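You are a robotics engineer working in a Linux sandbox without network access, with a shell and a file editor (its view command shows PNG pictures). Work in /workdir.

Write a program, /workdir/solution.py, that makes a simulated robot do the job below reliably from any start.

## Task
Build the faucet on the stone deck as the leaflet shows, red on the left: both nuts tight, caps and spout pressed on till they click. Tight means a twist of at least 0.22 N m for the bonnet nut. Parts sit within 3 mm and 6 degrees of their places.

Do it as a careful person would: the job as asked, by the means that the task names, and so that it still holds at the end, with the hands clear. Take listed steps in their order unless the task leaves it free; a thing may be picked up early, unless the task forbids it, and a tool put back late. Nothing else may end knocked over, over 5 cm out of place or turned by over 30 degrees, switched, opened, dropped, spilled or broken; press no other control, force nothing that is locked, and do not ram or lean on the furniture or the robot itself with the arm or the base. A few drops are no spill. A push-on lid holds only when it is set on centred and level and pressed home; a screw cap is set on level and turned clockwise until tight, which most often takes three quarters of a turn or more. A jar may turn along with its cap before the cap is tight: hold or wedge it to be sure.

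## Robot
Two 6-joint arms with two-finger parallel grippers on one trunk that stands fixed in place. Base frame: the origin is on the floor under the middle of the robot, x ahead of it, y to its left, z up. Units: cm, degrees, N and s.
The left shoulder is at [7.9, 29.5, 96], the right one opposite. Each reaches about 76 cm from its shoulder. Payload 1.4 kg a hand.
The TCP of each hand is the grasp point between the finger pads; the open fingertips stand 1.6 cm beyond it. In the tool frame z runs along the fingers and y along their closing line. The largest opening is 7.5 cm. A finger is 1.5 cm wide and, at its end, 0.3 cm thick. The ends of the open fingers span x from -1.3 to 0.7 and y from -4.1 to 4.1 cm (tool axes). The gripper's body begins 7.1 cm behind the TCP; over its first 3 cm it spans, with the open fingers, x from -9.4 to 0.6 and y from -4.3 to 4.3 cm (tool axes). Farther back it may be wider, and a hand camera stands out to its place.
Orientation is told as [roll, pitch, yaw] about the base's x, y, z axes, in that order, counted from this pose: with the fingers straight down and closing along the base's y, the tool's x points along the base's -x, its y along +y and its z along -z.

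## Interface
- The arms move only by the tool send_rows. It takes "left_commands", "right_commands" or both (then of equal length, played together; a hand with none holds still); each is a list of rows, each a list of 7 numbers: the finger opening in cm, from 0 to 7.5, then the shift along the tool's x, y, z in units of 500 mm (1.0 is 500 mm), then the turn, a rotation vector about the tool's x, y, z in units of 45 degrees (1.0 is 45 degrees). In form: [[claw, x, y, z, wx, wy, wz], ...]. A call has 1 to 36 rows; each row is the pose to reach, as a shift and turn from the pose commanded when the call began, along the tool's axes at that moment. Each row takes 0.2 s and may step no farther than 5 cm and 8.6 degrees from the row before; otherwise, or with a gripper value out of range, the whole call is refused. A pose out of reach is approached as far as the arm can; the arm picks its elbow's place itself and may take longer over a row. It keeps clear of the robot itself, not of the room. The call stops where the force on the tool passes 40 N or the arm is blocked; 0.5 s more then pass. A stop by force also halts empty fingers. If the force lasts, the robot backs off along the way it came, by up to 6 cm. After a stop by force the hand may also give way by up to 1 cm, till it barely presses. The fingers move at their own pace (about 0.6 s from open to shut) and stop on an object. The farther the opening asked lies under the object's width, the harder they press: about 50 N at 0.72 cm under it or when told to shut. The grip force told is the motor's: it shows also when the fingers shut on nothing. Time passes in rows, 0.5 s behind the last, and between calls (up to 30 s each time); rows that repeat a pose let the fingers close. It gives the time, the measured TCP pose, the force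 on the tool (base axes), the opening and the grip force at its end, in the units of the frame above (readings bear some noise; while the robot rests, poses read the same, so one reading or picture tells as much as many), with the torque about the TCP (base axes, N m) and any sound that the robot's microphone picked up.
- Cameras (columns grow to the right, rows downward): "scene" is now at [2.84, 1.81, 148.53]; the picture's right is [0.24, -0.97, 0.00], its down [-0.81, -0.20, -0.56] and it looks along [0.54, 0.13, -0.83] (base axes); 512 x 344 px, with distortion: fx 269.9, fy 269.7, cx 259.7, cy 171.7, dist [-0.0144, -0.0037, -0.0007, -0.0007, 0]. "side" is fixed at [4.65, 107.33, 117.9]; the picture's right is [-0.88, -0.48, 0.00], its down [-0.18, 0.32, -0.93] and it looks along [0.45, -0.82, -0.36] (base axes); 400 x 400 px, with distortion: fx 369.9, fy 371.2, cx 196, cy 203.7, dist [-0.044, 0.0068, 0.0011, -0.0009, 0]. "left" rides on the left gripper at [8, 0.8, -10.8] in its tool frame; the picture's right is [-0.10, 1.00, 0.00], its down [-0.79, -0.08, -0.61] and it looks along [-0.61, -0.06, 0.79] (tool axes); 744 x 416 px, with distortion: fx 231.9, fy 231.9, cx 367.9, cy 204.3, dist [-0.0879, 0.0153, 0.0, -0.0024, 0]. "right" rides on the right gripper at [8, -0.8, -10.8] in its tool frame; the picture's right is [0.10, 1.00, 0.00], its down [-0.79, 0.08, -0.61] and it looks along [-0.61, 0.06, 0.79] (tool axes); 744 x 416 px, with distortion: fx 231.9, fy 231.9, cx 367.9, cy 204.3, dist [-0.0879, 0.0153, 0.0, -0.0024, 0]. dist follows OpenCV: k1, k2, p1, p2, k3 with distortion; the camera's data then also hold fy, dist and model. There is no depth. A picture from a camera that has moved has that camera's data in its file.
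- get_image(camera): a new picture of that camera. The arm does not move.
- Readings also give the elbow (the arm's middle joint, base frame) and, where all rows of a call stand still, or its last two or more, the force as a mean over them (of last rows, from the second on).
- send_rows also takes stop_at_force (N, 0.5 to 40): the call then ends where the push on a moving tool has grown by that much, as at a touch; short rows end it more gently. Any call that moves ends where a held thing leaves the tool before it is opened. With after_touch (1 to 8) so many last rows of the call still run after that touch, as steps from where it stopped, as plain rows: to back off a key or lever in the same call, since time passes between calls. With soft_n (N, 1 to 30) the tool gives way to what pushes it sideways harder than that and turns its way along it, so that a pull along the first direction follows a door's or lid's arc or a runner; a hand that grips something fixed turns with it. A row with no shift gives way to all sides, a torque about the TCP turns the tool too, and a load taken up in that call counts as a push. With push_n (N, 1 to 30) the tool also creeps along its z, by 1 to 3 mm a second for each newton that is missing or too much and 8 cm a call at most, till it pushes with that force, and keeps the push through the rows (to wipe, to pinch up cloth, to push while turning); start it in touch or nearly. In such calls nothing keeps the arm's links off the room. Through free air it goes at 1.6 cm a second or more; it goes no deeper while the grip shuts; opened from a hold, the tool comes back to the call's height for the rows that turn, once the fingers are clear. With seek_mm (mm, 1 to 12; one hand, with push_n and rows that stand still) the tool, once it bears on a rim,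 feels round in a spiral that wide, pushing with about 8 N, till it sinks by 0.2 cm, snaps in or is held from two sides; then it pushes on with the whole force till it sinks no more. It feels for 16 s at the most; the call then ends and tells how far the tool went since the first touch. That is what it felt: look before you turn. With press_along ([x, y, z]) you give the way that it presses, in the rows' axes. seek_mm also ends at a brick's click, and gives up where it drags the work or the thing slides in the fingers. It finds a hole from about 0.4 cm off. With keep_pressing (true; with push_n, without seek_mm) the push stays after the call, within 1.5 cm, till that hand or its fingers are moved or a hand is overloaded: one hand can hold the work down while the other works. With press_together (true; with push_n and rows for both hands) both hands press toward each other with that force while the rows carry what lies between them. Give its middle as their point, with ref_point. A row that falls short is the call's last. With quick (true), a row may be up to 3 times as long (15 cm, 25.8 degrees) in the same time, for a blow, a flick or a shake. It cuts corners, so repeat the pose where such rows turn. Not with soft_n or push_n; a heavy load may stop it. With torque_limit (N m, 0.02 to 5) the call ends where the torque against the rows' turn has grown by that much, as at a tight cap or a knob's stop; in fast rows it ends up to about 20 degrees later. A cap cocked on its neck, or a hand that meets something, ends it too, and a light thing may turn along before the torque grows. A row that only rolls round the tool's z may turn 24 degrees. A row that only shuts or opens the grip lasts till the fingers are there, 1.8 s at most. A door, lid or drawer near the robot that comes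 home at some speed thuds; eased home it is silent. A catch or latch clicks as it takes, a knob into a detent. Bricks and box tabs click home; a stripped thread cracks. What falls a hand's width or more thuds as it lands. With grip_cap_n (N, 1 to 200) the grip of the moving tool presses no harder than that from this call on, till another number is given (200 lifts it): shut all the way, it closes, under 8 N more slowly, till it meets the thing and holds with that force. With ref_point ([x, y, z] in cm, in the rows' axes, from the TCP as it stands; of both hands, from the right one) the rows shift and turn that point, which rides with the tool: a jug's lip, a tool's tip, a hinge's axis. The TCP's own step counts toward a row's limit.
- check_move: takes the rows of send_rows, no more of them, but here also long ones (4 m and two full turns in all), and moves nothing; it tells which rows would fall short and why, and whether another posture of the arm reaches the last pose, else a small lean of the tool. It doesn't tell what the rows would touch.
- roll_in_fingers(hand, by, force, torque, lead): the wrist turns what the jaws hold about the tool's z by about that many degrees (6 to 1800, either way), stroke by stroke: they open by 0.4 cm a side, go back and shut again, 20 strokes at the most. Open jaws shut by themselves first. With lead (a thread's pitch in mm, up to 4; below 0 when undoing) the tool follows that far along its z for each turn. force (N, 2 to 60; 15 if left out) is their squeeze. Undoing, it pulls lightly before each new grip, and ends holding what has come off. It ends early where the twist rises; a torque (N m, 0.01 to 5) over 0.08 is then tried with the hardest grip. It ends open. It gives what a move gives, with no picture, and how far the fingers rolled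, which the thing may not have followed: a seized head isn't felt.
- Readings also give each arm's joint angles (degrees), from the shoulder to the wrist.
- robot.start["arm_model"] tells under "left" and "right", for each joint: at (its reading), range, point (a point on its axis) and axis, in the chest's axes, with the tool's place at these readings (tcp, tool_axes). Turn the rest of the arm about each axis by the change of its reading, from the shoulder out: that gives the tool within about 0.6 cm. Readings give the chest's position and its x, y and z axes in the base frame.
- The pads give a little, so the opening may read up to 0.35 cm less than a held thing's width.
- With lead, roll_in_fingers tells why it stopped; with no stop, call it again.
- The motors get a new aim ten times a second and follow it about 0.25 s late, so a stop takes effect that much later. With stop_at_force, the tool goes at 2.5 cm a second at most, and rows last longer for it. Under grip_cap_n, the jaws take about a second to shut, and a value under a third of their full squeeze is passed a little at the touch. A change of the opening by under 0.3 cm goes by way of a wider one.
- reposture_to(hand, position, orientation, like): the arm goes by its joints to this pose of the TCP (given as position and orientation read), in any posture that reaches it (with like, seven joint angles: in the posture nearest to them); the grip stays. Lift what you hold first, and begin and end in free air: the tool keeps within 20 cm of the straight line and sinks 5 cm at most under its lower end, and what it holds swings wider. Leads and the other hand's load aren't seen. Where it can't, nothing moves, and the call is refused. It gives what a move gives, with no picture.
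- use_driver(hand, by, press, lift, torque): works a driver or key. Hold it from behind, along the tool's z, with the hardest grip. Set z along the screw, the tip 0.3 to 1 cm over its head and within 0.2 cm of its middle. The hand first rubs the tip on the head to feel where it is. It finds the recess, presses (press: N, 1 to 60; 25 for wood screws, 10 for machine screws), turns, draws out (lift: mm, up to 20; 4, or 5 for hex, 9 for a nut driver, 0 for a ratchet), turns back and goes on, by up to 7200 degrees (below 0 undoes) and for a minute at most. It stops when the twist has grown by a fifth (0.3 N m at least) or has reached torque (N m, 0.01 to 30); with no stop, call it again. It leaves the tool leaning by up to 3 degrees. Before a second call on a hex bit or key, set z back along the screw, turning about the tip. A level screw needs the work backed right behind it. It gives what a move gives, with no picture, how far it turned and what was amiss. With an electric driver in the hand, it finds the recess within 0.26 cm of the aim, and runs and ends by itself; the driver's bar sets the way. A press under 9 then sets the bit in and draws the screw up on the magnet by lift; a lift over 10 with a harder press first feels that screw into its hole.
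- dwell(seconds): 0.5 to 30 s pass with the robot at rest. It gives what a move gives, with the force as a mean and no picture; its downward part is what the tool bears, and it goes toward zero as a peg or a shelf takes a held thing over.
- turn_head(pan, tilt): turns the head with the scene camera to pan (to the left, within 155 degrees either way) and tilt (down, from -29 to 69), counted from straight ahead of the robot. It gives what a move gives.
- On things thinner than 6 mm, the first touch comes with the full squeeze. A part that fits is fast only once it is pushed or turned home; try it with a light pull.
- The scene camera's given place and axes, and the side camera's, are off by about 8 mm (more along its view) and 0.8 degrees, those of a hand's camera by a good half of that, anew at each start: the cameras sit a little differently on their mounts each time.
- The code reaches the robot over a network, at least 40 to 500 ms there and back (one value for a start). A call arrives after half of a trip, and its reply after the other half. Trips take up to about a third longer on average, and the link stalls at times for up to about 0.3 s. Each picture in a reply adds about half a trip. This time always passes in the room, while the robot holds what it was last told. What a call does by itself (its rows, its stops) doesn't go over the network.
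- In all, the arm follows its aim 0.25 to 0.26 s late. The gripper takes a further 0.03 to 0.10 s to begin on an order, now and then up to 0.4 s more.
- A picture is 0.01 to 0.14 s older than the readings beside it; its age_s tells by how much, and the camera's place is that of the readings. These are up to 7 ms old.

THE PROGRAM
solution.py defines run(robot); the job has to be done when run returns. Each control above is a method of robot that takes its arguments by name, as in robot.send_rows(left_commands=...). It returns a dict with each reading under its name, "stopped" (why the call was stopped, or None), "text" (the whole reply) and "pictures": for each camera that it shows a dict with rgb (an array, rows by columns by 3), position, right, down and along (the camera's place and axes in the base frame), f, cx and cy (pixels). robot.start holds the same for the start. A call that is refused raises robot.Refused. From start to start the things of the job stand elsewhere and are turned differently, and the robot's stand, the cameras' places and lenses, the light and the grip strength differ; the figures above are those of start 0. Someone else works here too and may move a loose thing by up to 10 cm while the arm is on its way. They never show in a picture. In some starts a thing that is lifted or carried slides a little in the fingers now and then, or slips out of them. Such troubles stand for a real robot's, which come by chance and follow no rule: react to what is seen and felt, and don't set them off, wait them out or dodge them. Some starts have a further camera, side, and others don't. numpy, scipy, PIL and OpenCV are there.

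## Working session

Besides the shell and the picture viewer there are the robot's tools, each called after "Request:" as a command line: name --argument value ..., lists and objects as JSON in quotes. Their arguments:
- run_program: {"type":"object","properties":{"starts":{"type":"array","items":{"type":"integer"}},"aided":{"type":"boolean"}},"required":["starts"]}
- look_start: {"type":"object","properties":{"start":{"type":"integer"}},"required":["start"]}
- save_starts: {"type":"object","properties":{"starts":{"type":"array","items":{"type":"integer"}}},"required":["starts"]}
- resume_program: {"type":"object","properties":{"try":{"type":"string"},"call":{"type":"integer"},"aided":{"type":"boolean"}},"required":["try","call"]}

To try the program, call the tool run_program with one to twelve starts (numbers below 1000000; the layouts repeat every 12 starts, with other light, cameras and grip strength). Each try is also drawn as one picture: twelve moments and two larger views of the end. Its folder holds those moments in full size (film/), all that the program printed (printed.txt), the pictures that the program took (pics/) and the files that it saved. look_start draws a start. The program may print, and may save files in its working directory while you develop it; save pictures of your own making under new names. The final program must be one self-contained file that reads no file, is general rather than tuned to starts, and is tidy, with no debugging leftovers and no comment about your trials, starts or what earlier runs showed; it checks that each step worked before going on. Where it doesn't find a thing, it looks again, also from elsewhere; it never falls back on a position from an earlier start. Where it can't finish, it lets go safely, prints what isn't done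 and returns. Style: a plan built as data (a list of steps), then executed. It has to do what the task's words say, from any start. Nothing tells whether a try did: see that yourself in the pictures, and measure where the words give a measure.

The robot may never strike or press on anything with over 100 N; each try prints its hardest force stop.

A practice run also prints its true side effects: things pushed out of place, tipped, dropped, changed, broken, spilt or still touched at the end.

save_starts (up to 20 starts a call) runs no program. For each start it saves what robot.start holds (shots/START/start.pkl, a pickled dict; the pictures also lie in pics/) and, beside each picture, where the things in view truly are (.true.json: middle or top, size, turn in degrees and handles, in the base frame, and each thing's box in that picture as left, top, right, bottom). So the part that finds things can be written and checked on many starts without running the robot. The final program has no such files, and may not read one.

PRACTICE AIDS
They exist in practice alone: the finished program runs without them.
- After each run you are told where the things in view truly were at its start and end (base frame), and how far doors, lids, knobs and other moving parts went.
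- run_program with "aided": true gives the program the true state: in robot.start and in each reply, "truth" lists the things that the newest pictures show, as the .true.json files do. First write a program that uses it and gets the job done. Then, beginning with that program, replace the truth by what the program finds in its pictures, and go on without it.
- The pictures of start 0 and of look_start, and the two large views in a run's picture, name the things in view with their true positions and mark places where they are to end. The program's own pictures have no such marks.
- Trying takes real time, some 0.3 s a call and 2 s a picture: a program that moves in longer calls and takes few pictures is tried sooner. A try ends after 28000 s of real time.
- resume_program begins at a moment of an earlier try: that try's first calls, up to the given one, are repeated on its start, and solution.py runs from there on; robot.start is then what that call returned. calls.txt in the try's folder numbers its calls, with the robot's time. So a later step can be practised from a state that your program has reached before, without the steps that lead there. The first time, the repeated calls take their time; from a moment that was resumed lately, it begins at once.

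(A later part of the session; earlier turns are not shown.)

```bash
cd /workdir; cat src/70_arm.py src/90_worker.py
```

```text
# ----------------------------------------------------------------------------------------------
# An arm. Poses handed to it are true poses: it takes out what is known of its own errors.
# ----------------------------------------------------------------------------------------------

SLACK = 0.1  # what a move adds to a joint's error
FULLY_OPEN = 7.5


class Arm:
    UNKNOWNS = ("offset", "flex", "slack", "mount")

    def __init__(self, robot, belief, side):
        self.robot, self.belief, self.side = robot, belief, side
        self.q = np.zeros(6)
        self.take(robot.start)
        self.aim, self.aim_lost, self.claw = self.read, False, min(self.gap, FULLY_OPEN)
        belief.fade((side, "offset"), 0.0, 1.3)
        belief.fade((side, "flex"), 0.0, 0.8)
        belief.assign((side, "mount"), belief.fixed(CAMERA_MOUNT[side]), spread(0.42, 0.33))

    def take(self, reply):
        side = self.side
        axes = Rotation.from_euler("xyz", reply[side + "_orientation"], degrees=True).as_matrix() @ FINGERS_DOWN
        self.moved_to(frame(reply[side + "_position"], axes))
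        self.gap = reply[side + "_finger_gap"]
        self.force, self.torque = np.array(reply[side + "_ft_force"]), np.array(reply[side + "_ft_torque"])

    def moved_to(self, read):
        before, self.read, self.q = self.q, read, solve(self.side, read)[0]
        self.belief.fade((self.side, "slack"), math.exp(-norm(self.q - before) / 15), SLACK)

    def errors(self, q):
        """How the joints' errors at this posture follow from the unknowns."""
        offset, flex, slack = (self.belief.pick((self.side, name)) for name in self.UNKNOWNS[:3])
        return offset + gravity_load(*forward(self.side, q)[1:])[:, None] * flex + slack

    def hand(self, q=None):
        q = self.q if q is None else q
        errors = self.errors(q)
        pose, points, axes = forward(self.side, q + errors @ self.belief.mean)
        return Estimate(pose, np.c_[np.radians(cross(points, axes)), axes].T @ errors)

    def joints_for(self, pose):
        q = solve(self.side, pose)[0]
        return q - self.errors(q) @ self.belief.mean

    def play(self, aims, **options):
        """Send poses, as the motors count them, as rows."""
        for first in range(0, len(aims), 36):
            batch = aims[first:first + 36]
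            steps = [inverse(self.aim) @ aim for aim in batch]
            rows = [[float(v) for v in (self.claw, *step[:3, 3] / 50, *turn_of(step[:3, :3]) / 45)] for step in steps]
            reply = self.robot.send_rows(**{self.side + "_commands": rows}, **options)
            self.take(reply)
            cut_short = "now the measured one" in reply["text"]
            self.aim = self.read if cut_short or self.aim_lost and "push_n" not in options and self.moves(rows) else batch[-1]
            if cut_short:
                self.aim_lost = False
                break
            if "push_n" in options:
                self.aim, self.aim_lost = shifted(batch[-1], self.read[:3, 3] - batch[-1][:3, 3]), True
            elif self.moves(rows):
                self.aim_lost = False
        return reply

    @staticmethod
    def moves(rows):
        return norm(np.array(rows[-1][1:4])) * 50 > 1.5

    def follow(self, postures, pace=4.5, **options):
        """Pass through joint postures, easing off and in, at up to pace cm a row."""
        aims = [self.aim] + [forward(self.side, q)[0] for q in postures]
        steps = np.array([step_between(a, b, a[:3, 3]) for a, b in zip(aims, aims[1:])])
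        marks = np.r_[0, np.cumsum(np.maximum(norm(steps[:, :3]) / pace, norm(steps[:, 3:]) / 8) + 1e-6)]
        count = math.ceil(marks[-1] + min(marks[-1], 2))
        speeds = np.minimum(np.minimum(np.arange(count), np.arange(count)[::-1]) / 3 + 1 / 3, 1)
        rows = []
        for mark in np.cumsum(speeds) / speeds.sum() * marks[-1]:
            i = min(np.searchsorted(marks, mark), len(steps)) - 1
            rows.append(nudged(aims[i], steps[i] * (mark - marks[i]) / (marks[i + 1] - marks[i]), aims[i][:3, 3]))
        return self.play(rows, **options)

    def glide(self, goal, pace=2.5, **options):
        """Move in a straight line."""
        return self.follow([self.joints_for(pose) for pose in line(self.hand().pose, goal)], pace, **options)

    def nudge(self, shift, spin=(0, 0, 0), pivot=None, rows=1, rest=0, **options):
        """Move on from the present aim, so that the joints' trailing is kept as it is."""
        hand = self.hand().pose
        moved = [nudged(hand, np.r_[shift, spin] * min(k / rows, 1), hand[:3, 3] if pivot is None else pivot)
                 for k in range(1, rows + rest + 1)]
        q_aim = solve(self.side, self.aim)[0] - self.joints_for(hand)
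        return self.play([forward(self.side, q_aim + self.joints_for(pose))[0] for pose in moved], **options)

    def grip(self, claw, rows=1, **options):
        self.claw = claw
        return self.play([self.aim] * rows, **options)

    def press(self, force, rows, way=-Z, **options):
        return self.play([self.aim] * rows, push_n=force, press_along=[float(v) for v in way @ self.hand().pose[:3, :3]], **options)

    def look(self):
        """A picture from the hand. Its camera's place is the newest reading of the hand's."""
        view = View(self.robot.get_image(camera=self.side)["pictures"][self.side])
        self.moved_to(view.pose @ inverse(CAMERA_MOUNT[self.side]))
        return view


# ----------------------------------------------------------------------------------------------
# The worker: moving about, looking, taking things and letting them go.
# ----------------------------------------------------------------------------------------------

class Mishap(Exception):
    """Something went wrong that another try may mend."""


PARKED = {side: polar(side, -50 * MIRROR[side], 26, 102, 0) for side in SIDES}
# For each round of looking about: the head's turn, and each hand's lookouts as bearing, radius and lean.
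ROUNDS = ((0, {"left": ((25, 36, 10), (-5, 44, 15), (-30, 36, 5)), "right": ((-15, 36, 10), (15, 44, 15), (40, 40, 5))}),
          (20, {"left": ((20, 52, 25), (0, 55, 30), (-18, 52, 25)), "right": ((-10, 50, 25), (15, 55, 30), (35, 55, 30))}),
          (-25, {"left": ((55, 34, 0), (5, 26, 0), (-45, 32, 0)), "right": ((-35, 32, 0), (0, 26, 0), (45, 30, 0))}))
SHOVED = spread((0.7, 0.7, 0.05), (1, 1, 8))


class Worker:
    def __init__(self, robot):
        self.robot, self.scene = robot, Scene()
        self.arms = {side: Arm(robot, self.scene.belief, side) for side in SIDES}
        self.out = set(SIDES)  # the arms that are not parked
        self.holds = {}  # how each arm has its fingers round a thing
        self.head = robot.start["head pan, tilt"]

    def held(self, arm):
        return next((thing for thing in self.scene.parts if thing.holder is arm), None)

    def checked(self, arm, reply):
        """Make sure that a move went through, and that what the hand held is still in it."""
        thing = self.held(arm)
        if thing and arm.gap < max(self.holds[arm].grip.width - 0.6, 0.15):
            self.scene.forget(thing)
            raise Mishap(f"the {thing.kind.name} slipped out of the fingers")
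        if reply["stopped"]:
            raise Mishap(reply["stopped"])

    def move(self, arm, goal, pace=2.5):
        self.checked(arm, arm.glide(goal, pace))

    def travel(self, arm, goal):
        thing, balls = self.held(arm), hand_balls(arm.side, round(arm.gap, 1))
        if thing:
            skin = apply(self.scene.belief.poses[thing], thing.shape.skin)
            balls = np.vstack([balls, np.c_[skin, np.full(len(skin), 0.1)]])
        stops = plan_way(self.scene.solids([thing]), arm.side, arm.hand().pose, goal, balls)
        if stops is None:
            raise Mishap(f"the {arm.side} hand has no clear way")
        for stop in stops:
            self.move(arm, stop, 3.5 if thing else 4.5)

    def creep(self, arm, miss, way, backs):
        """Close in on a goal, coming against this way. miss tells the shift that is still to go."""
        for back in backs:
            self.checked(arm, arm.nudge(miss() + back * way, rows=2))
        for _ in range(3):
            if norm(cross(miss(), way)) > 0.1:
                self.checked(arm, arm.nudge(miss() + backs[-1] * way, rows=2))

    def park(self, *sides):
        for side in SIDES:
            if side in sides and side in self.out:
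                self.travel(self.arms[side], PARKED[side])
                self.out.remove(side)

    def employ(self, side):
        """That arm, with the other out of its way."""
        self.park(*set(SIDES) - {side})
        self.out.add(side)
        return self.arms[side]

    def upset(self, thing):
        """How the thing may have shifted unseen."""
        if isinstance(thing.holder, Arm):
            held = self.scene.belief.poses[thing]
            about_pads = carry(frame(PAD - held[:3, 3]))
            return about_pads @ spread((0.4, 0.02, 0.4), (0.3, 8, 0.3)) @ about_pads.T + spread((0, 0, 0.4), 0, held[:3, :3])
        if thing is self.scene.deck:
            return spread((0.5, 0.5, 0.01), (0.05, 0.05, 1.5))
        return None if thing.holder else SHOVED

    def look(self, arm, *things):
        """Take a picture from the hand. Gives the shot, and for each thing whether it was seen."""
        shot = Shot(arm.look(), arm, arm.q, arm.gap)
        return shot, {thing: self.scene.observe(shot, thing, upset=self.upset(thing)) for thing in self.scene.known(things)}

    def look_out(self, arm, bearing, radius, lean, height=98):
        arm.claw = FULLY_OPEN
        self.travel(arm, within_reach(arm.side, polar(arm.side, bearing, radius, height, lean)))
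        shot, _ = self.look(arm)
        self.scene.calibrate(shot)
        return shot

    def look_from_head(self, pan):
        self.park(*SIDES)
        self.robot.turn_head(pan=self.head[0] + pan, tilt=self.head[1])
        shot = Shot(View(self.robot.get_image(camera="scene")["pictures"]["scene"]))
        belief, pose = self.scene.belief, shot.view.pose
        belief.assign("head", belief.fixed(pose), spread((0.7, 0.7, 1.2), 0.7, pose[:3, :3]))
        return shot

    def survey(self, things):
        """Look over the whole bench, from ever new places, till these things are found."""
        scene = self.scene
        for pan, lookouts in ROUNDS:
            shots = [self.look_out(self.employ(side), *lookout) for side in SIDES for lookout in lookouts[side]]
            shots.insert(0, self.look_from_head(pan))
            for shot, thing in itertools.product(shots, scene.known([scene.deck, *scene.trays])):
                scene.observe(shot, thing, 0.7)
            if scene.find([scene.deck], shots):
                scene.find(scene.trays, shots)
                scene.find(scene.parts + scene.rings, shots)
            if scene.known(things) == things:
                return
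        raise Mishap("cannot find the " + ", ".join(thing.kind.name for thing in things if not scene.known([thing])))

    def search(self, thing):
        """Find a thing whose place is unknown: first round where it was last seen."""
        if thing in self.scene.last_seen:
            near = self.scene.last_seen[thing]
            side = min(SIDES, key=lambda side: norm(near - SHOULDER[side]) - 8 * (side in self.out))
            arm, shots = self.employ(side), []
            bearing, radius = heading(outward(side, near)), np.clip(norm((near - SHOULDER[side])[:2]) - 8, 28, 55)
            for aside in (-8, 8):
                shots.append(self.look_out(arm, bearing + aside, radius, max(0, 1.5 * (radius - 36)), 96))
            for shot in shots:
                self.scene.observe(shot, self.scene.deck, 0.7)
            if self.scene.find([thing], shots, (near[:2] - 18, near[:2] + 18)):
                return
        self.survey([thing])

    def confirm(self, arm, thing, *others):
        """Look whether the thing is still where the hand is heading."""
        before = self.scene.foot(thing)
        _, seen = self.look(arm, *others, thing)
        if seen[thing] is False and not thing.holder:
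            self.scene.forget(thing)
            raise Mishap(f"the {thing.kind.name} is not where it was")
        if norm(self.scene.foot(thing) - before) > 1.5:
            raise Mishap(f"the {thing.kind.name} has moved")

    def approach(self, thing, hold):
        """Bring the open hand round the thing."""
        def goal(back=0.0):
            return hold.hand(scene.pose(thing), back)

        scene, arm = self.scene, self.employ(hold.side)
        neighbours = [other for other in scene.known() if other is not thing and not other.holder
                      and (other.kind.large or norm(scene.foot(other) - scene.foot(thing)) < 14)]
        arm.claw = hold.grip.opening
        self.travel(arm, within_reach(arm.side, goal(hold.clear(thing) + 2.5), 1.5))
        self.holds[arm] = hold
        self.confirm(arm, thing, *neighbours)
        self.move(arm, goal(2.0))
        self.confirm(arm, thing)
        self.creep(arm, lambda: (goal() - arm.hand().pose)[:3, 3], hold.way(goal()), (1.2, 0.6, 0.25, 0.0))
        return arm

    def shut(self, arm, thing):
        arm.grip(0.0, grip_cap_n=thing.kind.squeeze)
        if not -0.55 < arm.gap - self.holds[arm].grip.width < 0.3 or arm.gap < 0.15:
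            raise Mishap(f"the fingers missed the {thing.kind.name}")

    def take(self, thing, hold):
        """Close the fingers on a thing. From then on it counts as held."""
        arm = self.approach(thing, hold)
        self.shut(arm, thing)
        if thing.on_stand:
            self.scene.empty_stands += thing.kind.stand.moved(self.scene.pose(thing))
            thing.on_stand = False
        self.scene.pinch(thing, arm, apply(hold.hand(np.eye(4)), PAD))
        return arm

    def lift(self, arm, height):
        self.move(arm, within_reach(arm.side, shifted(arm.hand().pose, Z * height), 1.0), 2.0)

    def withdraw(self, arm, thing):
        """Open the fingers and draw them clear of the thing."""
        hold, hand = self.holds.pop(arm), arm.hand().pose
        arm.grip(hold.grip.opening)
        for back in (2.0, hold.clear(thing) + 1.0):
            self.move(arm, within_reach(arm.side, shifted(hand, hold.way(hand) * back), 1.0))

    def hand_for(self, arm, hold, target):
        """The hand's pose that brings what it holds to the target, spun about the target's axis as the hold has it."""
        thing = self.held(arm)
        hand = target @ inverse(self.scene.belief.poses[thing])
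        spin = wrap(hand_yaw(hold.hand(target)) - hand_yaw(hand))
        if thing.kind.period and abs(wrap(spin, thing.kind.period)) < 6:
            spin -= wrap(spin, thing.kind.period)
        return swung(hand, turn(target[:3, 2] * spin), target[:3, 3])

    def set_down(self, arm, hold, spot):
        thing, scene = self.held(arm), self.scene
        self.travel(arm, within_reach(arm.side, self.hand_for(arm, hold, frame(spot + Z * 3.5)), 1.5))
        self.look(arm, scene.deck, thing)
        self.move(arm, self.hand_for(arm, hold, frame(spot + Z * (0.5 + thing.kind.raised))), 1.5)
        arm.press(3, 6)
        scene.settle(thing, scene.pose(thing), [])
        self.withdraw(arm, thing)
```

```bash
cd /workdir; cat src/92_fitter.py src/99_plan.py
```

```text
# ----------------------------------------------------------------------------------------------
# The fitter: the steps that the plan is made of.
# ----------------------------------------------------------------------------------------------

@dataclass(frozen=True)
class Seat:
    """How a part goes onto its post. Heights are those of its foot over the slab."""
    height: float
    entry: float  # here it is level with the top of what it goes onto
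    mouth: float  # here the close fit begins
    force: float
    clicks: bool = False


SEATS = {RED_CARTRIDGE: Seat(0.0, 2.1, 2.1, 9), BLUE_CARTRIDGE: Seat(0.0, 2.1, 2.1, 9), NUT: Seat(1.6, 7.72, 4.8, 6),
         TALL_BASE: Seat(0.0, 7.72, 3.6, 7), HANDLE: Seat(4.8, 7.72, 7.72, 8),
         RED_CAP: Seat(7.0, 7.72, 7.72, 5, True), BLUE_CAP: Seat(7.0, 7.72, 7.72, 5, True),
         GASKET: Seat(0.0, 5.8, 5.8, 4), LOW_BASE: Seat(0.5, 5.8, 5.8, 6), ROD: Seat(0.0, 3.1, 3.1, 4),
         ROD_CAP: Seat(8.4, 9.4, 9.4, 4, True), SPOUT: Seat(2.6, 5.8, 5.8, 8, True)}
CORES = RED_CARTRIDGE, BLUE_CARTRIDGE, ROD  # the parts that others are threaded onto
CLICK_FORCE = 28
TIGHT = 0.5  # N m as read, with the wrist's friction in it
SQUARE = 2.5  # degrees
SINKING = 0.022  # cm that the hand's reading sinks for each N that it presses


class Fitter(Worker):
    def __init__(self, robot):
        super().__init__(robot)
        self.parts = {}  # by kind and post
        self.leg = None

    def part(self, kind, post):
        """The part that goes there. Of two alike, each goes to the post on its side."""
        if (kind, post) not in self.parts:
            deck = self.scene.pose(self.scene.deck)
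            free = [thing for thing in self.scene.parts if thing.kind is kind and thing not in self.parts.values()]
            self.parts[kind, post] = max(self.scene.known(free), default=free[0],
                                         key=lambda thing: POSTS[post][1] * deck[:3, 1] @ self.scene.foot(thing))
        return self.parts[kind, post]

    def core(self, post):
        """The cartridge or rod that stands in the post, if any, in a list."""
        return [thing for (kind, its_post), thing in self.parts.items()
                if kind in CORES and its_post == post and thing.holder is self.scene.deck]

    def on_axis(self, post, height):
        """The frame at this height on the post, leaning as its core does."""
        pose = on_post(post, height)
        for core in self.core(post):
            core = self.scene.belief.poses[core]
            pose = frame(apply(core, Z * height), turn_onto(Z, core[:3, 2]))
        return self.scene.pose(self.scene.deck) @ pose

    def on_deck(self, thing):
        """The height of the thing's foot over the slab, and how far it is turned from its proper way."""
        pose = inverse(self.scene.pose(self.scene.deck)) @ self.scene.pose(thing)
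        return pose[2, 3] - SLAB_TOP, wrap(heading(pose[:3, 0]), thing.kind.period) if thing.kind.period else 0.0

    def find_all(self):
        self.survey([self.scene.deck, *self.scene.parts])

    def fit(self, kind, post):
        scene, seat, thing = self.scene, SEATS[kind], self.part(kind, post)
        while thing.holder is not scene.deck:
            if not scene.known([thing]):
                self.search(thing)
            if not thing.holder:
                lowest = seat.height + kind.raised
                self.leg = plan_leg(scene, thing, self.on_axis(post, lowest), seat.entry + 1 - lowest)
                if not self.leg:
                    raise Mishap(f"the {kind.name} is out of reach")
                arm = self.take(thing, self.leg.take)
                self.lift(arm, 4.0)
                self.look(arm, thing)
            if self.leg.spot is None:
                self.insert(thing.holder, self.leg.put, post)
            else:
                self.set_down(thing.holder, self.leg.put, self.leg.spot)

    def insert(self, arm, hold, post):
        def hand(height):
            return self.hand_for(arm, hold, self.on_axis(post, height))

        def miss(height):
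            return lambda: self.on_axis(post, height)[:3, 3] - scene.foot(thing)

        def stuck():
            return self.on_deck(thing)[0] + SINKING * seat.force > seat.mouth - 0.35

        scene, thing = self.scene, self.held(arm)
        seat, watched = SEATS[thing.kind], (scene.deck, *self.core(post), thing)
        self.travel(arm, within_reach(arm.side, hand(seat.entry + 3.5), 1.5))
        self.look(arm, *watched)
        self.move(arm, hand(seat.entry + 1.4), 1.0)
        self.look(arm, *watched)
        self.creep(arm, miss(seat.entry), Z, (0.9, 0.6, 0.35))
        self.look(arm, *watched)
        self.creep(arm, miss(seat.mouth), Z, np.arange(0.2, seat.entry - seat.mouth + 0.21, 0.7)[::-1])
        arm.press(seat.force, 6 + round((seat.mouth - seat.height) * 3.5))
        if stuck():
            arm.press(max(seat.force, 8), 5, seek_mm=4)
        self.checked(arm, {"stopped": stuck() and f"the {thing.kind.name} does not go on"})
        height, yaw = self.on_deck(thing)
        if seat.clicks and abs(yaw) < SQUARE:
            self.click(arm, thing)
        self.leave(arm, thing, post, max(height + SINKING * seat.force, seat.height))

    def click(self, arm, thing):
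        """Press hard. The arm's joints give way outward under a load, so it presses a little toward the shoulder."""
        way = unit(-Z - 0.4 * outward(arm.side, arm.hand().pose[:3, 3]))
        thing.clicked = "snap" in arm.press(CLICK_FORCE, 10, way)["text"]

    def leave(self, arm, thing, post, height):
        """Let go of a part on its post, and look how it sits."""
        scene, seat = self.scene, SEATS[thing.kind]
        deck = scene.pose(scene.deck)
        yaw = heading((inverse(deck) @ scene.pose(thing))[:3, 0])
        pose = inverse(deck) @ self.on_axis(post, (height + seat.height) / 2) @ upright(0, yaw)
        doubt = spread((0.04, 0.04, 0.15 + (height - seat.height) / 2), (1, 1, 4))
        thing.holder = scene.deck
        scene.belief.assign(thing, scene.belief.fixed(pose), doubt)
        self.withdraw(arm, thing)
        self.look(arm, scene.deck, thing)

    def press_home(self, kind, post):
        """Press a part again till it has clicked, or is down on its seat."""
        seat, thing = SEATS[kind], self.part(kind, post)
        if thing.clicked or not seat.clicks and self.on_deck(thing)[0] < seat.height + 0.25:
            return
        hold, _ = plan_stroke(self.scene, thing, 0)
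        if not hold:
            raise Mishap(f"the {kind.name} is out of reach")
        arm = self.take(thing, hold)
        arm.press(seat.force, 8)
        height = self.on_deck(thing)[0]
        self.click(arm, thing)
        self.leave(arm, thing, post, max(height, seat.height))
        if not thing.clicked if seat.clicks else self.on_deck(thing)[0] > seat.height + 0.25:
            raise Mishap(f"the {kind.name} does not go home")

    def swing(self, arm, pose, angle, **options):
        """Turn the hand round the axis of this pose, till it is that far from where its hold has it."""
        hold = self.holds[arm]
        now = wrap(hand_yaw(arm.hand().pose) - hand_yaw(hold.hand(pose)))
        angles = np.linspace(now, angle, math.ceil(abs(angle - now) / 8) + 2)[1:]
        return arm.follow([arm.joints_for(hold.hand(pose @ upright(0, a))) for a in angles], **options)

    def tighten(self, kind, post):
        def twist():
            return (arm.torque + cross(arm.hand().pose[:3, 3] - pose[:3, 3], arm.force) / 100)[2]

        nut = self.part(kind, post)
        hold, stroke = plan_stroke(self.scene, nut, -360)
        if not hold:
            raise Mishap("the nut is out of reach")
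        arm, pose = self.approach(nut, hold), self.scene.pose(nut)
        for _ in range(round(1800 / -stroke)):
            self.shut(arm, nut)
            stopped = self.swing(arm, pose, stroke, torque_limit=0.15)["stopped"]
            for _ in range(5 * bool(stopped)):
                if twist() < TIGHT:
                    arm.nudge(0 * Z, -4 * Z, pose[:3, 3], rest=2)
            if twist() >= TIGHT:
                self.scene.belief.poses[nut][2, 3] = SLAB_TOP + 1.2
                return self.withdraw(arm, nut)
            arm.grip(hold.grip.opening)
            pose = shifted(pose, Z * stroke / 3600)
            self.checked(arm, self.swing(arm, pose, 0.0))
        raise Mishap("the nut does not get tight")

    def square(self, kind, post):
        """Turn a part on its post till it points the proper way."""
        thing = self.part(kind, post)
        for _ in range(5):
            height, yaw = self.on_deck(thing)
            if abs(yaw) < SQUARE:
                return
            hold, stroke = plan_stroke(self.scene, thing, -yaw)
            if not hold:
                break
            pose = self.scene.pose(thing)
            arm = self.take(thing, hold)
            self.swing(arm, pose, stroke, torque_limit=0.5)
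            self.leave(arm, thing, post, height)
        raise Mishap(f"the {kind.name} does not turn into line")

    def recover(self):
        """After a mishap: lift what is still held, and draw empty hands clear."""
        for arm, hold in list(self.holds.items()):
            hand = arm.hand().pose
            if not self.held(arm):
                arm.grip(self.holds.pop(arm).grip.opening)
            arm.glide(within_reach(arm.side, shifted(hand, (Z if self.held(arm) else hold.way(hand)) * 6), 1.5), 2.0)

    def stand_clear(self):
        self.park(*SIDES)


# ----------------------------------------------------------------------------------------------
# The plan, in the leaflet's order.
# ----------------------------------------------------------------------------------------------

def both(kind, *actions):
    return [(action, kind, post) for post in ("hot", "cold") for action in actions]


PLAN = [
    ("find_all",),
    ("fit", RED_CARTRIDGE, "hot"), ("press_home", RED_CARTRIDGE, "hot"),
    ("fit", BLUE_CARTRIDGE, "cold"), ("press_home", BLUE_CARTRIDGE, "cold"),
    *both(NUT, "fit", "press_home", "tighten"),
    *both(TALL_BASE, "fit", "press_home"),
    *both(HANDLE, "fit", "press_home", "square"),
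    ("fit", RED_CAP, "hot"), ("press_home", RED_CAP, "hot"),
    ("fit", BLUE_CAP, "cold"), ("press_home", BLUE_CAP, "cold"),
    ("fit", GASKET, "shank"),
    ("fit", LOW_BASE, "shank"), ("press_home", LOW_BASE, "shank"),
    ("fit", ROD, "guide"), ("press_home", ROD, "guide"),
    ("fit", ROD_CAP, "guide"), ("press_home", ROD_CAP, "guide"),
    ("fit", SPOUT, "shank"), ("square", SPOUT, "shank"), ("press_home", SPOUT, "shank"), ("square", SPOUT, "shank"),
]
TRIES = 5


def describe(step):
    return " ".join(getattr(word, "name", word) for word in step)


def carry_out(fitter, step):
    """Tells whether the step was done."""
    for attempt in range(TRIES):
        try:
            if attempt:
                fitter.recover()
            getattr(fitter, step[0])(*step[1:])
            return True
        except (Mishap, fitter.robot.Refused) as mishap:
            print(f"{describe(step)}: {mishap}")
    return False


def run(robot):
    fitter = Fitter(robot)
    left = list(itertools.dropwhile(lambda step: carry_out(fitter, step), PLAN))
    carry_out(fitter, ("stand_clear",))
    print("Not done: " + "; ".join(map(describe, left)) if left else "The faucet is built.")
```

```bash
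cd /workdir; cat src/30_things.py src/80_scene.py
```

```text
# ----------------------------------------------------------------------------------------------
# The things of the job. Each stands on its own origin with its axis along z.
# The deck's x runs to its back, its y to its left as seen from the front.
# ----------------------------------------------------------------------------------------------

BENCH_Z = 74.0
SLAB_HALF, SLAB_TOP = np.array([6.45, 15.95]), 6.6
POSTS = {"hot": (-1.0, 10.2), "cold": (-1.0, -10.2), "shank": (-1.0, 0.0), "guide": (3.8, 0.0)}
TRAY_HALF, TRAY_FLOOR, TRAY_RIM = np.array([16.0, 11.85]), 0.4, 1.0


def on_post(post, height):
    return frame((*POSTS[post], SLAB_TOP + height))


def deck():
    valve = lathe((0, 2.1, 1.4, 1.4, BRASS, "fh", 1.0))
    return (box((*-SLAB_HALF, SLAB_TOP - 1.9), (*SLAB_HALF, SLAB_TOP - 0.05), shown=True) + painted(SLAB_HALF, SLAB_TOP, WHITE)
            + box((-6, 11.5, 0), (6, 15.5, 4.6)) + box((-6, -15.5, 0), (6, -11.5, 4.6))
            + valve.moved(on_post("hot", 0)) + valve.moved(on_post("cold", 0))
            + lathe((0, 5.55, 0.8, 0.8, BRASS, "f"), (5.55, 5.8, 0.8, 0.55, BARE, "h")).moved(on_post("shank", 0))
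            + lathe((0, 3.1, 0.83, 0.83, BARE, "fh")).moved(on_post("guide", 0)))


def tray():
    """Only its rim: the floor counts as a part of the bench."""
    rims = []
    for yaw, (ahead, aside) in zip((0, 90, 180, 270), [TRAY_HALF, TRAY_HALF[::-1]] * 2):
        corners = list(itertools.product((ahead - 0.35, ahead), (0.5 - aside, aside - 0.5), (0, TRAY_RIM)))
        rims.append(block(apply(upright((0, 0, 0), yaw), corners), [(4, 6), (5, 7)]))
    return joined(rims) + painted(TRAY_HALF, TRAY_FLOOR, SKY)


def cartridge(colour):
    return lathe((0, 0.45, 0.98, 0.98, BARE, "f"), (0.45, 2.14, 0.98, 0.98, BARE, "f"), (2.14, 2.38, 1.31, 1.31, BARE, "fh"),
                 (2.38, 4.8, 0.8, 0.8, colour, "fh"), (4.8, 7.72, 0.43, 0.43, BRASS, "h"))


def index_cap(colour):
    return lathe((0, 0.85, 1.095, 1.095, BARE, "f"), (0.85, 1.2, 1.095, 1.095, BARE, "f"), (1.2, 1.46, 1.095, 0.89, colour, "h"))


def cross_handle():
    arm = lathe((1.0, 2.9, 0.49, 0.49, BARE, ""), (2.9, 3.23, 0.68, 0.68, BARE, "f"), (3.23, 3.36, 0.68, 0.57, BARE, "h"))
    arm = arm.moved(frame(Z * 1.35, turn(Y * 90))) + Shape(marks=[(x, 0, 2.18 if x < 1 else 1.85, WHITE) for x in (0.8, 1.8, 2.5)])
    return lathe((0, 2.17, 1.16, 1.16, STEEL, "fh", 0.44)) + joined([arm.moved(upright(0, yaw)) for yaw in (0, 90, 180, 270)])


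SPOUT_ARC = 4.17
AT_OUTLET = frame((-2 * SPOUT_ARC, 0, 0))


def spout():
    arc = [(SPOUT_ARC * (math.cos(a) - 1), 0, 8.77 + SPOUT_ARC * math.sin(a)) for a in np.linspace(0, np.pi, 11)]
    return (lathe((0, 3.9, 1.41, 1.41, BARE, "fh")) + tube([(0, 0, 3.9)] + arc, 1.06)
            + lathe((7.3, 8.9, 1.12, 1.12, BARE, "fh")).moved(AT_OUTLET))


@dataclass(frozen=True)
class Grip:
    """The fingers close level on a part, leaning from its axis."""
    tip: float  # how high over its foot their tips go
    width: float
    cost: float = 0.0  # how much less sure this is than the part's best grip
    spins: tuple = ()  # the only ways that the hand may be turned about the part's axis
    short: float = 0.0  # how far short of that axis the pads close
    lean: float = 0.0

    @property
    def opening(self):
        return min(self.width + 1.8, FULLY_OPEN)

    @cached_property
    def pose(self):
        R = leaning(0, self.lean)
        return frame((-self.short, 0, self.tip + (R @ (PAD - FINGERTIP))[2]) - R @ PAD, R)


@dataclass(frozen=True, eq=False)
class Kind:
    name: str
    shape: Shape
    height: float
    radius: float
    plain: float  # how well its shape matches a clear picture of it
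    grips: tuple = ()
    period: float = 0.0  # the turn that leaves it looking the same, or 0 if it is round
    stand: Shape = Shape()  # what it rests on or in till it is first taken
    raised: float = 0.0  # how high that stand holds it
    stands: bool = True  # whether it can be put down on the bench
    squeeze: float = 200.0  # the hardest grip that it takes, in N

    @property
    def large(self):
        return self.radius > 5


CARTRIDGE_GRIPS = Grip(2.8, 1.6), Grip(5.4, 0.86, 1.5)
CAP_GRIPS = Grip(0.35, 2.19), Grip(0.72, 2.19, 3.0)
SPOUT_GRIPS = (Grip(4.2, 2.12), Grip(8.8, 2.12, 0.5, (0,), 0.15), Grip(8.8, 2.12, 0.5, (180,), -0.15),
               Grip(10.6, 2.12, 2.0, (0,), 1.1), Grip(10.6, 2.12, 2.0, (180,), -1.1))

DECK = Kind("deck", deck(), 12.4, 6.5, 0.75, period=360)
TRAY = Kind("tray", tray(), TRAY_RIM, 11.0, 0.7, period=180)
RING = Kind("empty holder", lathe((0, 1.0, 1.6, 1.6, DARK, "fh", 1.09)), 1.0, 1.6, 0.8)
RED_CARTRIDGE = Kind("red cartridge", cartridge(RED), 7.72, 1.3, 0.58, CARTRIDGE_GRIPS)
BLUE_CARTRIDGE = Kind("blue cartridge", cartridge(BLUE), 7.72, 1.3, 0.58, CARTRIDGE_GRIPS)
NUT = Kind("bonnet nut", lathe((0, 1.78, 1.845, 1.845, BRASS, "fh", 0.89)), 1.78, 1.85, 0.8,
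           (Grip(0.45, 3.65), Grip(0.85, 3.65, 2.0)))
TALL_BASE = Kind("tall base", lathe((0, 1.15, 2.72, 2.37, BARE, "f"), (1.15, 3.28, 2.37, 2.37, BARE, "h"),
                                    (3.28, 4.68, 2.37, 1.36, STEEL, "h", 0.89)), 4.68, 2.72, 0.8,
                 (Grip(1.35, 4.74), Grip(2.3, 4.74, 1.5)))
HANDLE = Kind("cross handle", cross_handle(), 2.17, 2.4, 0.5, (Grip(0.45, 6.72, 0.0, (0, 90, 180, 270)),), period=90)
RED_CAP = Kind("red index cap", index_cap(RED), 1.46, 1.1, 0.75, CAP_GRIPS)
BLUE_CAP = Kind("blue index cap", index_cap(BLUE), 1.46, 1.1, 0.75, CAP_GRIPS)
GASKET = Kind("gasket", lathe((0, 0.5, 2.75, 2.75, DARK, "fh", 0.835)), 0.5, 2.75, 0.8, (Grip(-0.45, 5.45),),
              stand=lathe((-0.9, 0, 2.0, 2.0, BARE, "")), raised=0.9, squeeze=12.0)
LOW_BASE = Kind("low base", lathe((0, 1.2, 2.69, 2.69, BARE, "fh"), (1.2, 2.1, 2.69, 1.79, STEEL, "h", 0.83)),
                2.1, 2.69, 0.8, (Grip(0.3, 5.3), Grip(0.72, 5.3, 3.0)))
ROD = Kind("lift rod", lathe((0, 9.4, 0.3, 0.3, BARE, "h")), 9.4, 1.16, 0.8, (Grip(4.5, 0.6), Grip(6.5, 0.6, 0.3)),
           stand=lathe((0, 2.5, 1.16, 1.16, DARK, "fh")), stands=False)
ROD_CAP = Kind("white rod cap", lathe((0, 1.04, 0.78, 0.78, BARE, "f"), (1.04, 1.98, 0.87, 0.87, WHITE, "f"),
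                                      (1.98, 2.2, 0.87, 0.55, WHITE, "h")), 2.2, 0.87, 0.68, (Grip(0.75, 1.7),))
SPOUT = Kind("spout", spout(), 14.0, 1.41, 0.8, SPOUT_GRIPS, period=360,
             stand=lathe((0, 7.3, 1.0, 1.0, DARK, "f")).moved(AT_OUTLET), stands=False)
PARTS = (RED_CARTRIDGE, BLUE_CARTRIDGE, NUT, NUT, TALL_BASE, TALL_BASE, HANDLE, HANDLE, RED_CAP, BLUE_CAP,
         GASKET, LOW_BASE, ROD, ROD_CAP, SPOUT)


# ----------------------------------------------------------------------------------------------
# The scene: where the things are, and how pictures tell it.
# ----------------------------------------------------------------------------------------------

@dataclass(eq=False)
class Thing:
    """Its pose in the belief is given from its holder: an arm, the deck, or (None) the floor."""
    kind: Kind
    holder: object = None
    on_stand: bool = True
    clicked: bool = False

    @property
    def shape(self):
        return self.kind.shape + self.kind.stand if self.on_stand else self.kind.shape


@dataclass(eq=False)
class Shot:
    """A view with the arm that took it (None for the head), as that arm then stood."""
    view: View
    arm: Arm = None
    q: np.ndarray = None
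    gap: float = 0.0


def grid(lo, hi, gap):
    """Points all over a rectangle of the bench."""
    return np.stack(np.meshgrid(*(np.arange(a, b, gap) for a, b in zip(lo, hi)), [BENCH_Z]), axis=-1)[:, :, 0]


WORK_AREA = (20, -60), (86, 84)


class Scene:
    def __init__(self):
        self.deck, self.trays, self.rings = Thing(DECK), [Thing(TRAY), Thing(TRAY)], [Thing(RING), Thing(RING)]
        self.parts = [Thing(kind) for kind in PARTS]
        self.things = [self.deck, *self.trays, *self.rings, *self.parts]
        self.belief = Belief([(side, name) for side in SIDES for name in Arm.UNKNOWNS] + ["head", *self.things])
        self.empty_stands, self.last_seen = Shape(), {}

    def known(self, things=None):
        return [thing for thing in (self.things if things is None else things) if thing in self.belief.poses]

    def base(self, holder):
        if holder is None:
            return self.belief.fixed(np.eye(4))
        return holder.hand() if isinstance(holder, Arm) else self.estimate(holder)

    def estimate(self, thing):
        return self.base(thing.holder) @ self.belief.frame(thing)

    def pose(self, thing):
        pose = self.belief.poses[thing]
        return pose if thing.holder is None else self.base(thing.holder).pose @ pose

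    def foot(self, thing):
        return self.pose(thing)[:3, 3]

    def hand_over(self, thing, holder, noise):
        """From now on the thing moves with this holder."""
        self.belief.assign(thing, self.base(holder).inverse() @ self.estimate(thing), noise)
        thing.holder = holder

    def forget(self, thing):
        self.last_seen[thing] = self.foot(thing)
        thing.holder = None
        del self.belief.poses[thing]

    def floor(self, points, slab=True):
        """The height of the bench, tray or slab under each point."""
        heights = np.full(np.shape(points)[:-1], BENCH_Z)
        for thing in self.known(self.trays + [self.deck] * slab):
            half, top = (SLAB_HALF, SLAB_TOP) if thing is self.deck else (TRAY_HALF, TRAY_FLOOR)
            within = (abs(apply(inverse(self.pose(thing)), points)[..., :2]) < half).all(-1)
            heights = np.where(within, BENCH_Z + top, heights)
        return heights

    def room(self, feet, others):
        """How much free space there is round things that stand at these feet."""
        rooms = [np.min([shape.distance(feet + Z * height) for height in (0.3, 2.0, 5.0)], axis=0)
                 for shape in (Shape(others.cones), others)]
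        return np.where(feet[..., 2] > BENCH_Z + SLAB_TOP / 2, *rooms)

    def solids(self, without=(), keep=lambda thing, foot: True):
        poses = {thing: self.pose(thing) for thing in self.known() if thing not in without}
        return joined([self.empty_stands] + [thing.shape.moved(pose) for thing, pose in poses.items() if keep(thing, pose[:3, 3])])

    def camera(self, shot):
        """The shot's camera as now believed. The view is put there."""
        mount = self.belief.frame((shot.arm.side, "mount") if shot.arm else "head")
        camera = shot.arm.hand(shot.q) @ mount if shot.arm else mount
        shot.view.pose = camera.pose
        return camera

    def blind(self, shot):
        return (fingers(shot.gap) + PALM).moved(shot.arm.hand(shot.q).pose) if shot.arm else Shape()

    def screens(self, shot, point, without):
        """What may hide a thing at this point from the shot."""
        ray = point - shot.view.eye

        def in_the_way(thing, foot):
            along = np.clip((foot - shot.view.eye) @ ray / (ray @ ray), 0, 1)
            return thing is self.deck or thing.kind is not TRAY and (
                without is self.deck or norm(foot - shot.view.eye - along * ray) < 6 + thing.kind.height)

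        return self.blind(shot) + self.solids([without], in_the_way)

    def calibrate(self, shot):
        """The fingers' outline tells how the camera sits on the hand."""
        mount, view = self.belief.frame((shot.arm.side, "mount")), shot.view
        view.pose = mount.pose
        H = -mount.about(view.eye)
        before = H @ self.belief.cov @ H.T + spread(0.02, 0.05)
        match = locate(view, fingers(shot.gap), np.eye(4), before, view.eye)
        if match.score > 0.5:
            self.belief.learn(H, before, step_between(np.eye(4), match.pose, view.eye), match.spread)

    def match(self, shot, thing, estimate, extra=0.0):
        """Look for the thing near this estimate. Gives the match and what it would teach the belief."""
        camera, kind = self.camera(shot), thing.kind
        pivot = apply(estimate.pose, Z * kind.height / 2)
        H = estimate.about(pivot) - camera.about(pivot)
        ray = pivot - shot.view.eye
        shift, tilt = ((0.001, 0.001, 0.002), 0.1) if kind is DECK else ((0.002, 0.002, 0.012), 1.0)
        before = H @ self.belief.cov @ H.T + spread(np.array(shift) * norm(ray), tilt, turn_onto(Z, ray)) + extra
        match = locate(shot.view, thing.shape, estimate.pose, before, pivot, self.screens(shot, pivot, thing))
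        return match, (H, before, step_between(estimate.pose, match.pose, pivot), match.spread)

    def observe(self, shot, thing, least=0.6, upset=None):
        """Mend the belief from a shot. Tells whether the thing was there, or None if it is out of sight.
        upset is the covariance of a shift that the thing may or may not have made since it was last seen."""
        match, lesson = self.match(shot, thing, self.estimate(thing))
        if match.share < 0.25:
            return None
        least *= thing.kind.plain
        if upset is not None and match.score < 0.95 * thing.kind.plain:
            self.belief.blur(thing, upset)
            other, other_lesson = self.match(shot, thing, self.estimate(thing))
            if other.score > max(match.score + 0.07, least):
                match, lesson = other, other_lesson
            else:
                self.belief.blur(thing, -upset)
        if match.score > least:
            self.belief.learn(*lesson)
        return match.score > least

    def pinch(self, thing, arm, pad):
        """The arm's fingers have shut on the thing at its point pad: that lies midway between them, and its axis along them."""
        self.hand_over(thing, arm, spread((0.07, 0.3, 0.07), 1.5) + spread(0, (0, 0, 3), inverse(arm.hand().pose)[:3, :3]))
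        held = self.belief.frame(thing)
        point, axis = apply(held.pose, pad), held.pose[:3, 2]
        H = np.array([held.about(point)[1], cross(axis, Y) @ held.about(point)[3:]])
        before = H @ self.belief.cov @ H.T + np.diag([0.02, 0.5]) ** 2
        self.belief.learn(H, before, -np.array([point[1], math.degrees(axis[1])]), np.zeros((2, 2)))

    def likeness(self, shot, thing, spots):
        """How much the shot looks like the thing standing at each spot, and at what yaw."""
        self.camera(shot)
        kind, view = thing.kind, shot.view.halved() if thing.kind.large else shot.view
        middle = Z * kind.height / 2
        near = np.flatnonzero(view.shows(spots + middle) & (norm(spots - view.eye) < (62 if shot.arm else 150)))
        uv = view.project(spots[near] + middle)
        _, tiles = np.unique(uv // (20 if kind.large else 40) @ (1, 1000), return_inverse=True)
        yaws = np.arange(0, kind.period or 1, 5 if kind.large else 18 if kind.period == 90 else 30)
        scores = np.zeros((len(spots), len(yaws)), np.float32)
        for inside in (tiles == tile for tile in range(tiles.max(initial=-1) + 1)):
            anchor = spots[near[inside]].mean(0)
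            slides = uv[inside] - view.project(anchor + middle)
            reach = np.ceil(abs(slides).max(0)).astype(int) + 1
            for i, yaw in enumerate(yaws):
                sketch = Sketch(view, thing.shape.moved(upright(anchor, yaw)))
                if len(sketch.points) < 8 or sketch.share < 0.5:
                    break
                table = cv2.GaussianBlur(sketch.scores(view, np.eye(4), reach), (0, 0), 0.6)
                scores[near[inside], i] = sample(table, (slides + reach)[None])[0]
                if scores[near[inside]].max() < 0.08:
                    break
        return scores.max(1), yaws[scores.argmax(1)]

    def suggestions(self, shots, thing, area, count):
        """The poses on the bench where the shots agree best that the thing stands."""
        kind = thing.kind
        spots = grid(*area, 0.7 if kind.large else 0.3)
        size, spots = spots.shape[:2], spots.reshape(-1, 3)
        spots[:, 2] = self.rest_height(thing, spots)
        scores, yaws = map(np.array, zip(*(self.likeness(shot, thing, spots) for shot in shots)))
        nearby = np.array([cv2.dilate(score.reshape(size), np.ones((5, 5))).ravel() for score in scores])
        agreed, poses = nearby.max(0) * 0.3 + np.sort(nearby, axis=0)[-2:].mean(0) * 0.7, []
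        while len(poses) < count and agreed.max() > 0.15:
            gaps = norm(spots - spots[agreed.argmax()])
            agreed[gaps < kind.radius + 1] = 0
            shot, i = np.unravel_index((scores * (gaps < 1.5)).argmax(), scores.shape)
            if self.is_free(thing, spots[i]):
                poses += [upright(spots[i], yaws[shot, i] + flip) for flip in (0, 180)[:1 + (kind is DECK)]]
        return poses

    def rest_height(self, thing, points):
        return BENCH_Z if thing.kind.large else self.floor(points) + thing.kind.raised * thing.on_stand

    def is_free(self, thing, foot):
        """Whether nothing else is known to stand there."""
        if thing.kind is TRAY:
            return all(norm(self.foot(tray) - foot) > 20 for tray in self.known(self.trays))
        return self.room(foot, self.solids(keep=lambda other, _: other.kind is not TRAY)) > 0.6 * thing.kind.radius

    def resting(self, thing, shift):
        """How unsure the pose of a thing is that was found on the bench."""
        if thing.kind.large:
            return spread((shift, shift, 0.05), (0.15, 0.15, 5))
        return spread((shift, shift, 0.12), (4, 4, 8) if thing.kind is HANDLE else (1, 1, 12))

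    def weigh(self, thing, pose, shots):
        """How well the nearest shots bear out that the thing stands about there, and where just."""
        middle = apply(pose, Z * thing.kind.height / 2)
        ranges = {shot: norm(self.camera(shot).pose[:3, 3] - middle) for shot in shots}
        doubt, merits, weights = self.resting(thing, 0.8), [], []
        for shot in sorted(shots, key=ranges.get):
            if shot.view.shows(middle, 10) and len(merits) < 3:
                match, _ = self.match(shot, thing, self.belief.fixed(pose), doubt)
                if match.share > 0.4:
                    merits.append(match.score / thing.kind.plain)
                    weights.append(match.share ** 2 / ranges[shot] ** 3)
                    if merits[-1] > 0.5:
                        pose, doubt = match.pose, match.spread + self.resting(thing, 0.2) * 0.3
        return np.average(merits, weights=weights) if merits else 0.0, pose

    def find(self, things, shots, area=WORK_AREA):
        """Look for things whose places are unknown. Tells whether all were found."""
        missing = {kind: [thing for thing in things if thing.kind is kind and thing not in self.belief.poses]
                   for kind in (thing.kind for thing in things)}
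        offers = [(*self.weigh(alike[0], pose, shots), alike) for kind, alike in missing.items() if alike
                  for pose in self.suggestions(shots[:1] if kind.large else shots, alike[0], area, len(alike) + 2)]
        for merit, pose, alike in sorted(offers, key=lambda offer: -offer[0]):
            if merit > 0.6 and alike and self.is_free(alike[0], pose[:3, 3]):
                self.settle(alike.pop(0), pose, shots)
        return not any(missing.values())

    def settle(self, thing, pose, shots):
        foot = pose[:3, 3] * (1, 1, 0)
        height = self.rest_height(thing, foot)
        thing.holder = None
        self.belief.assign(thing, self.belief.fixed(upright(foot + Z * height, heading(pose[:3, 0]))),
                           self.resting(thing, 2.0 if thing is self.deck else 0.6))
        for shot in shots:
            self.observe(shot, thing, 0.7)
```

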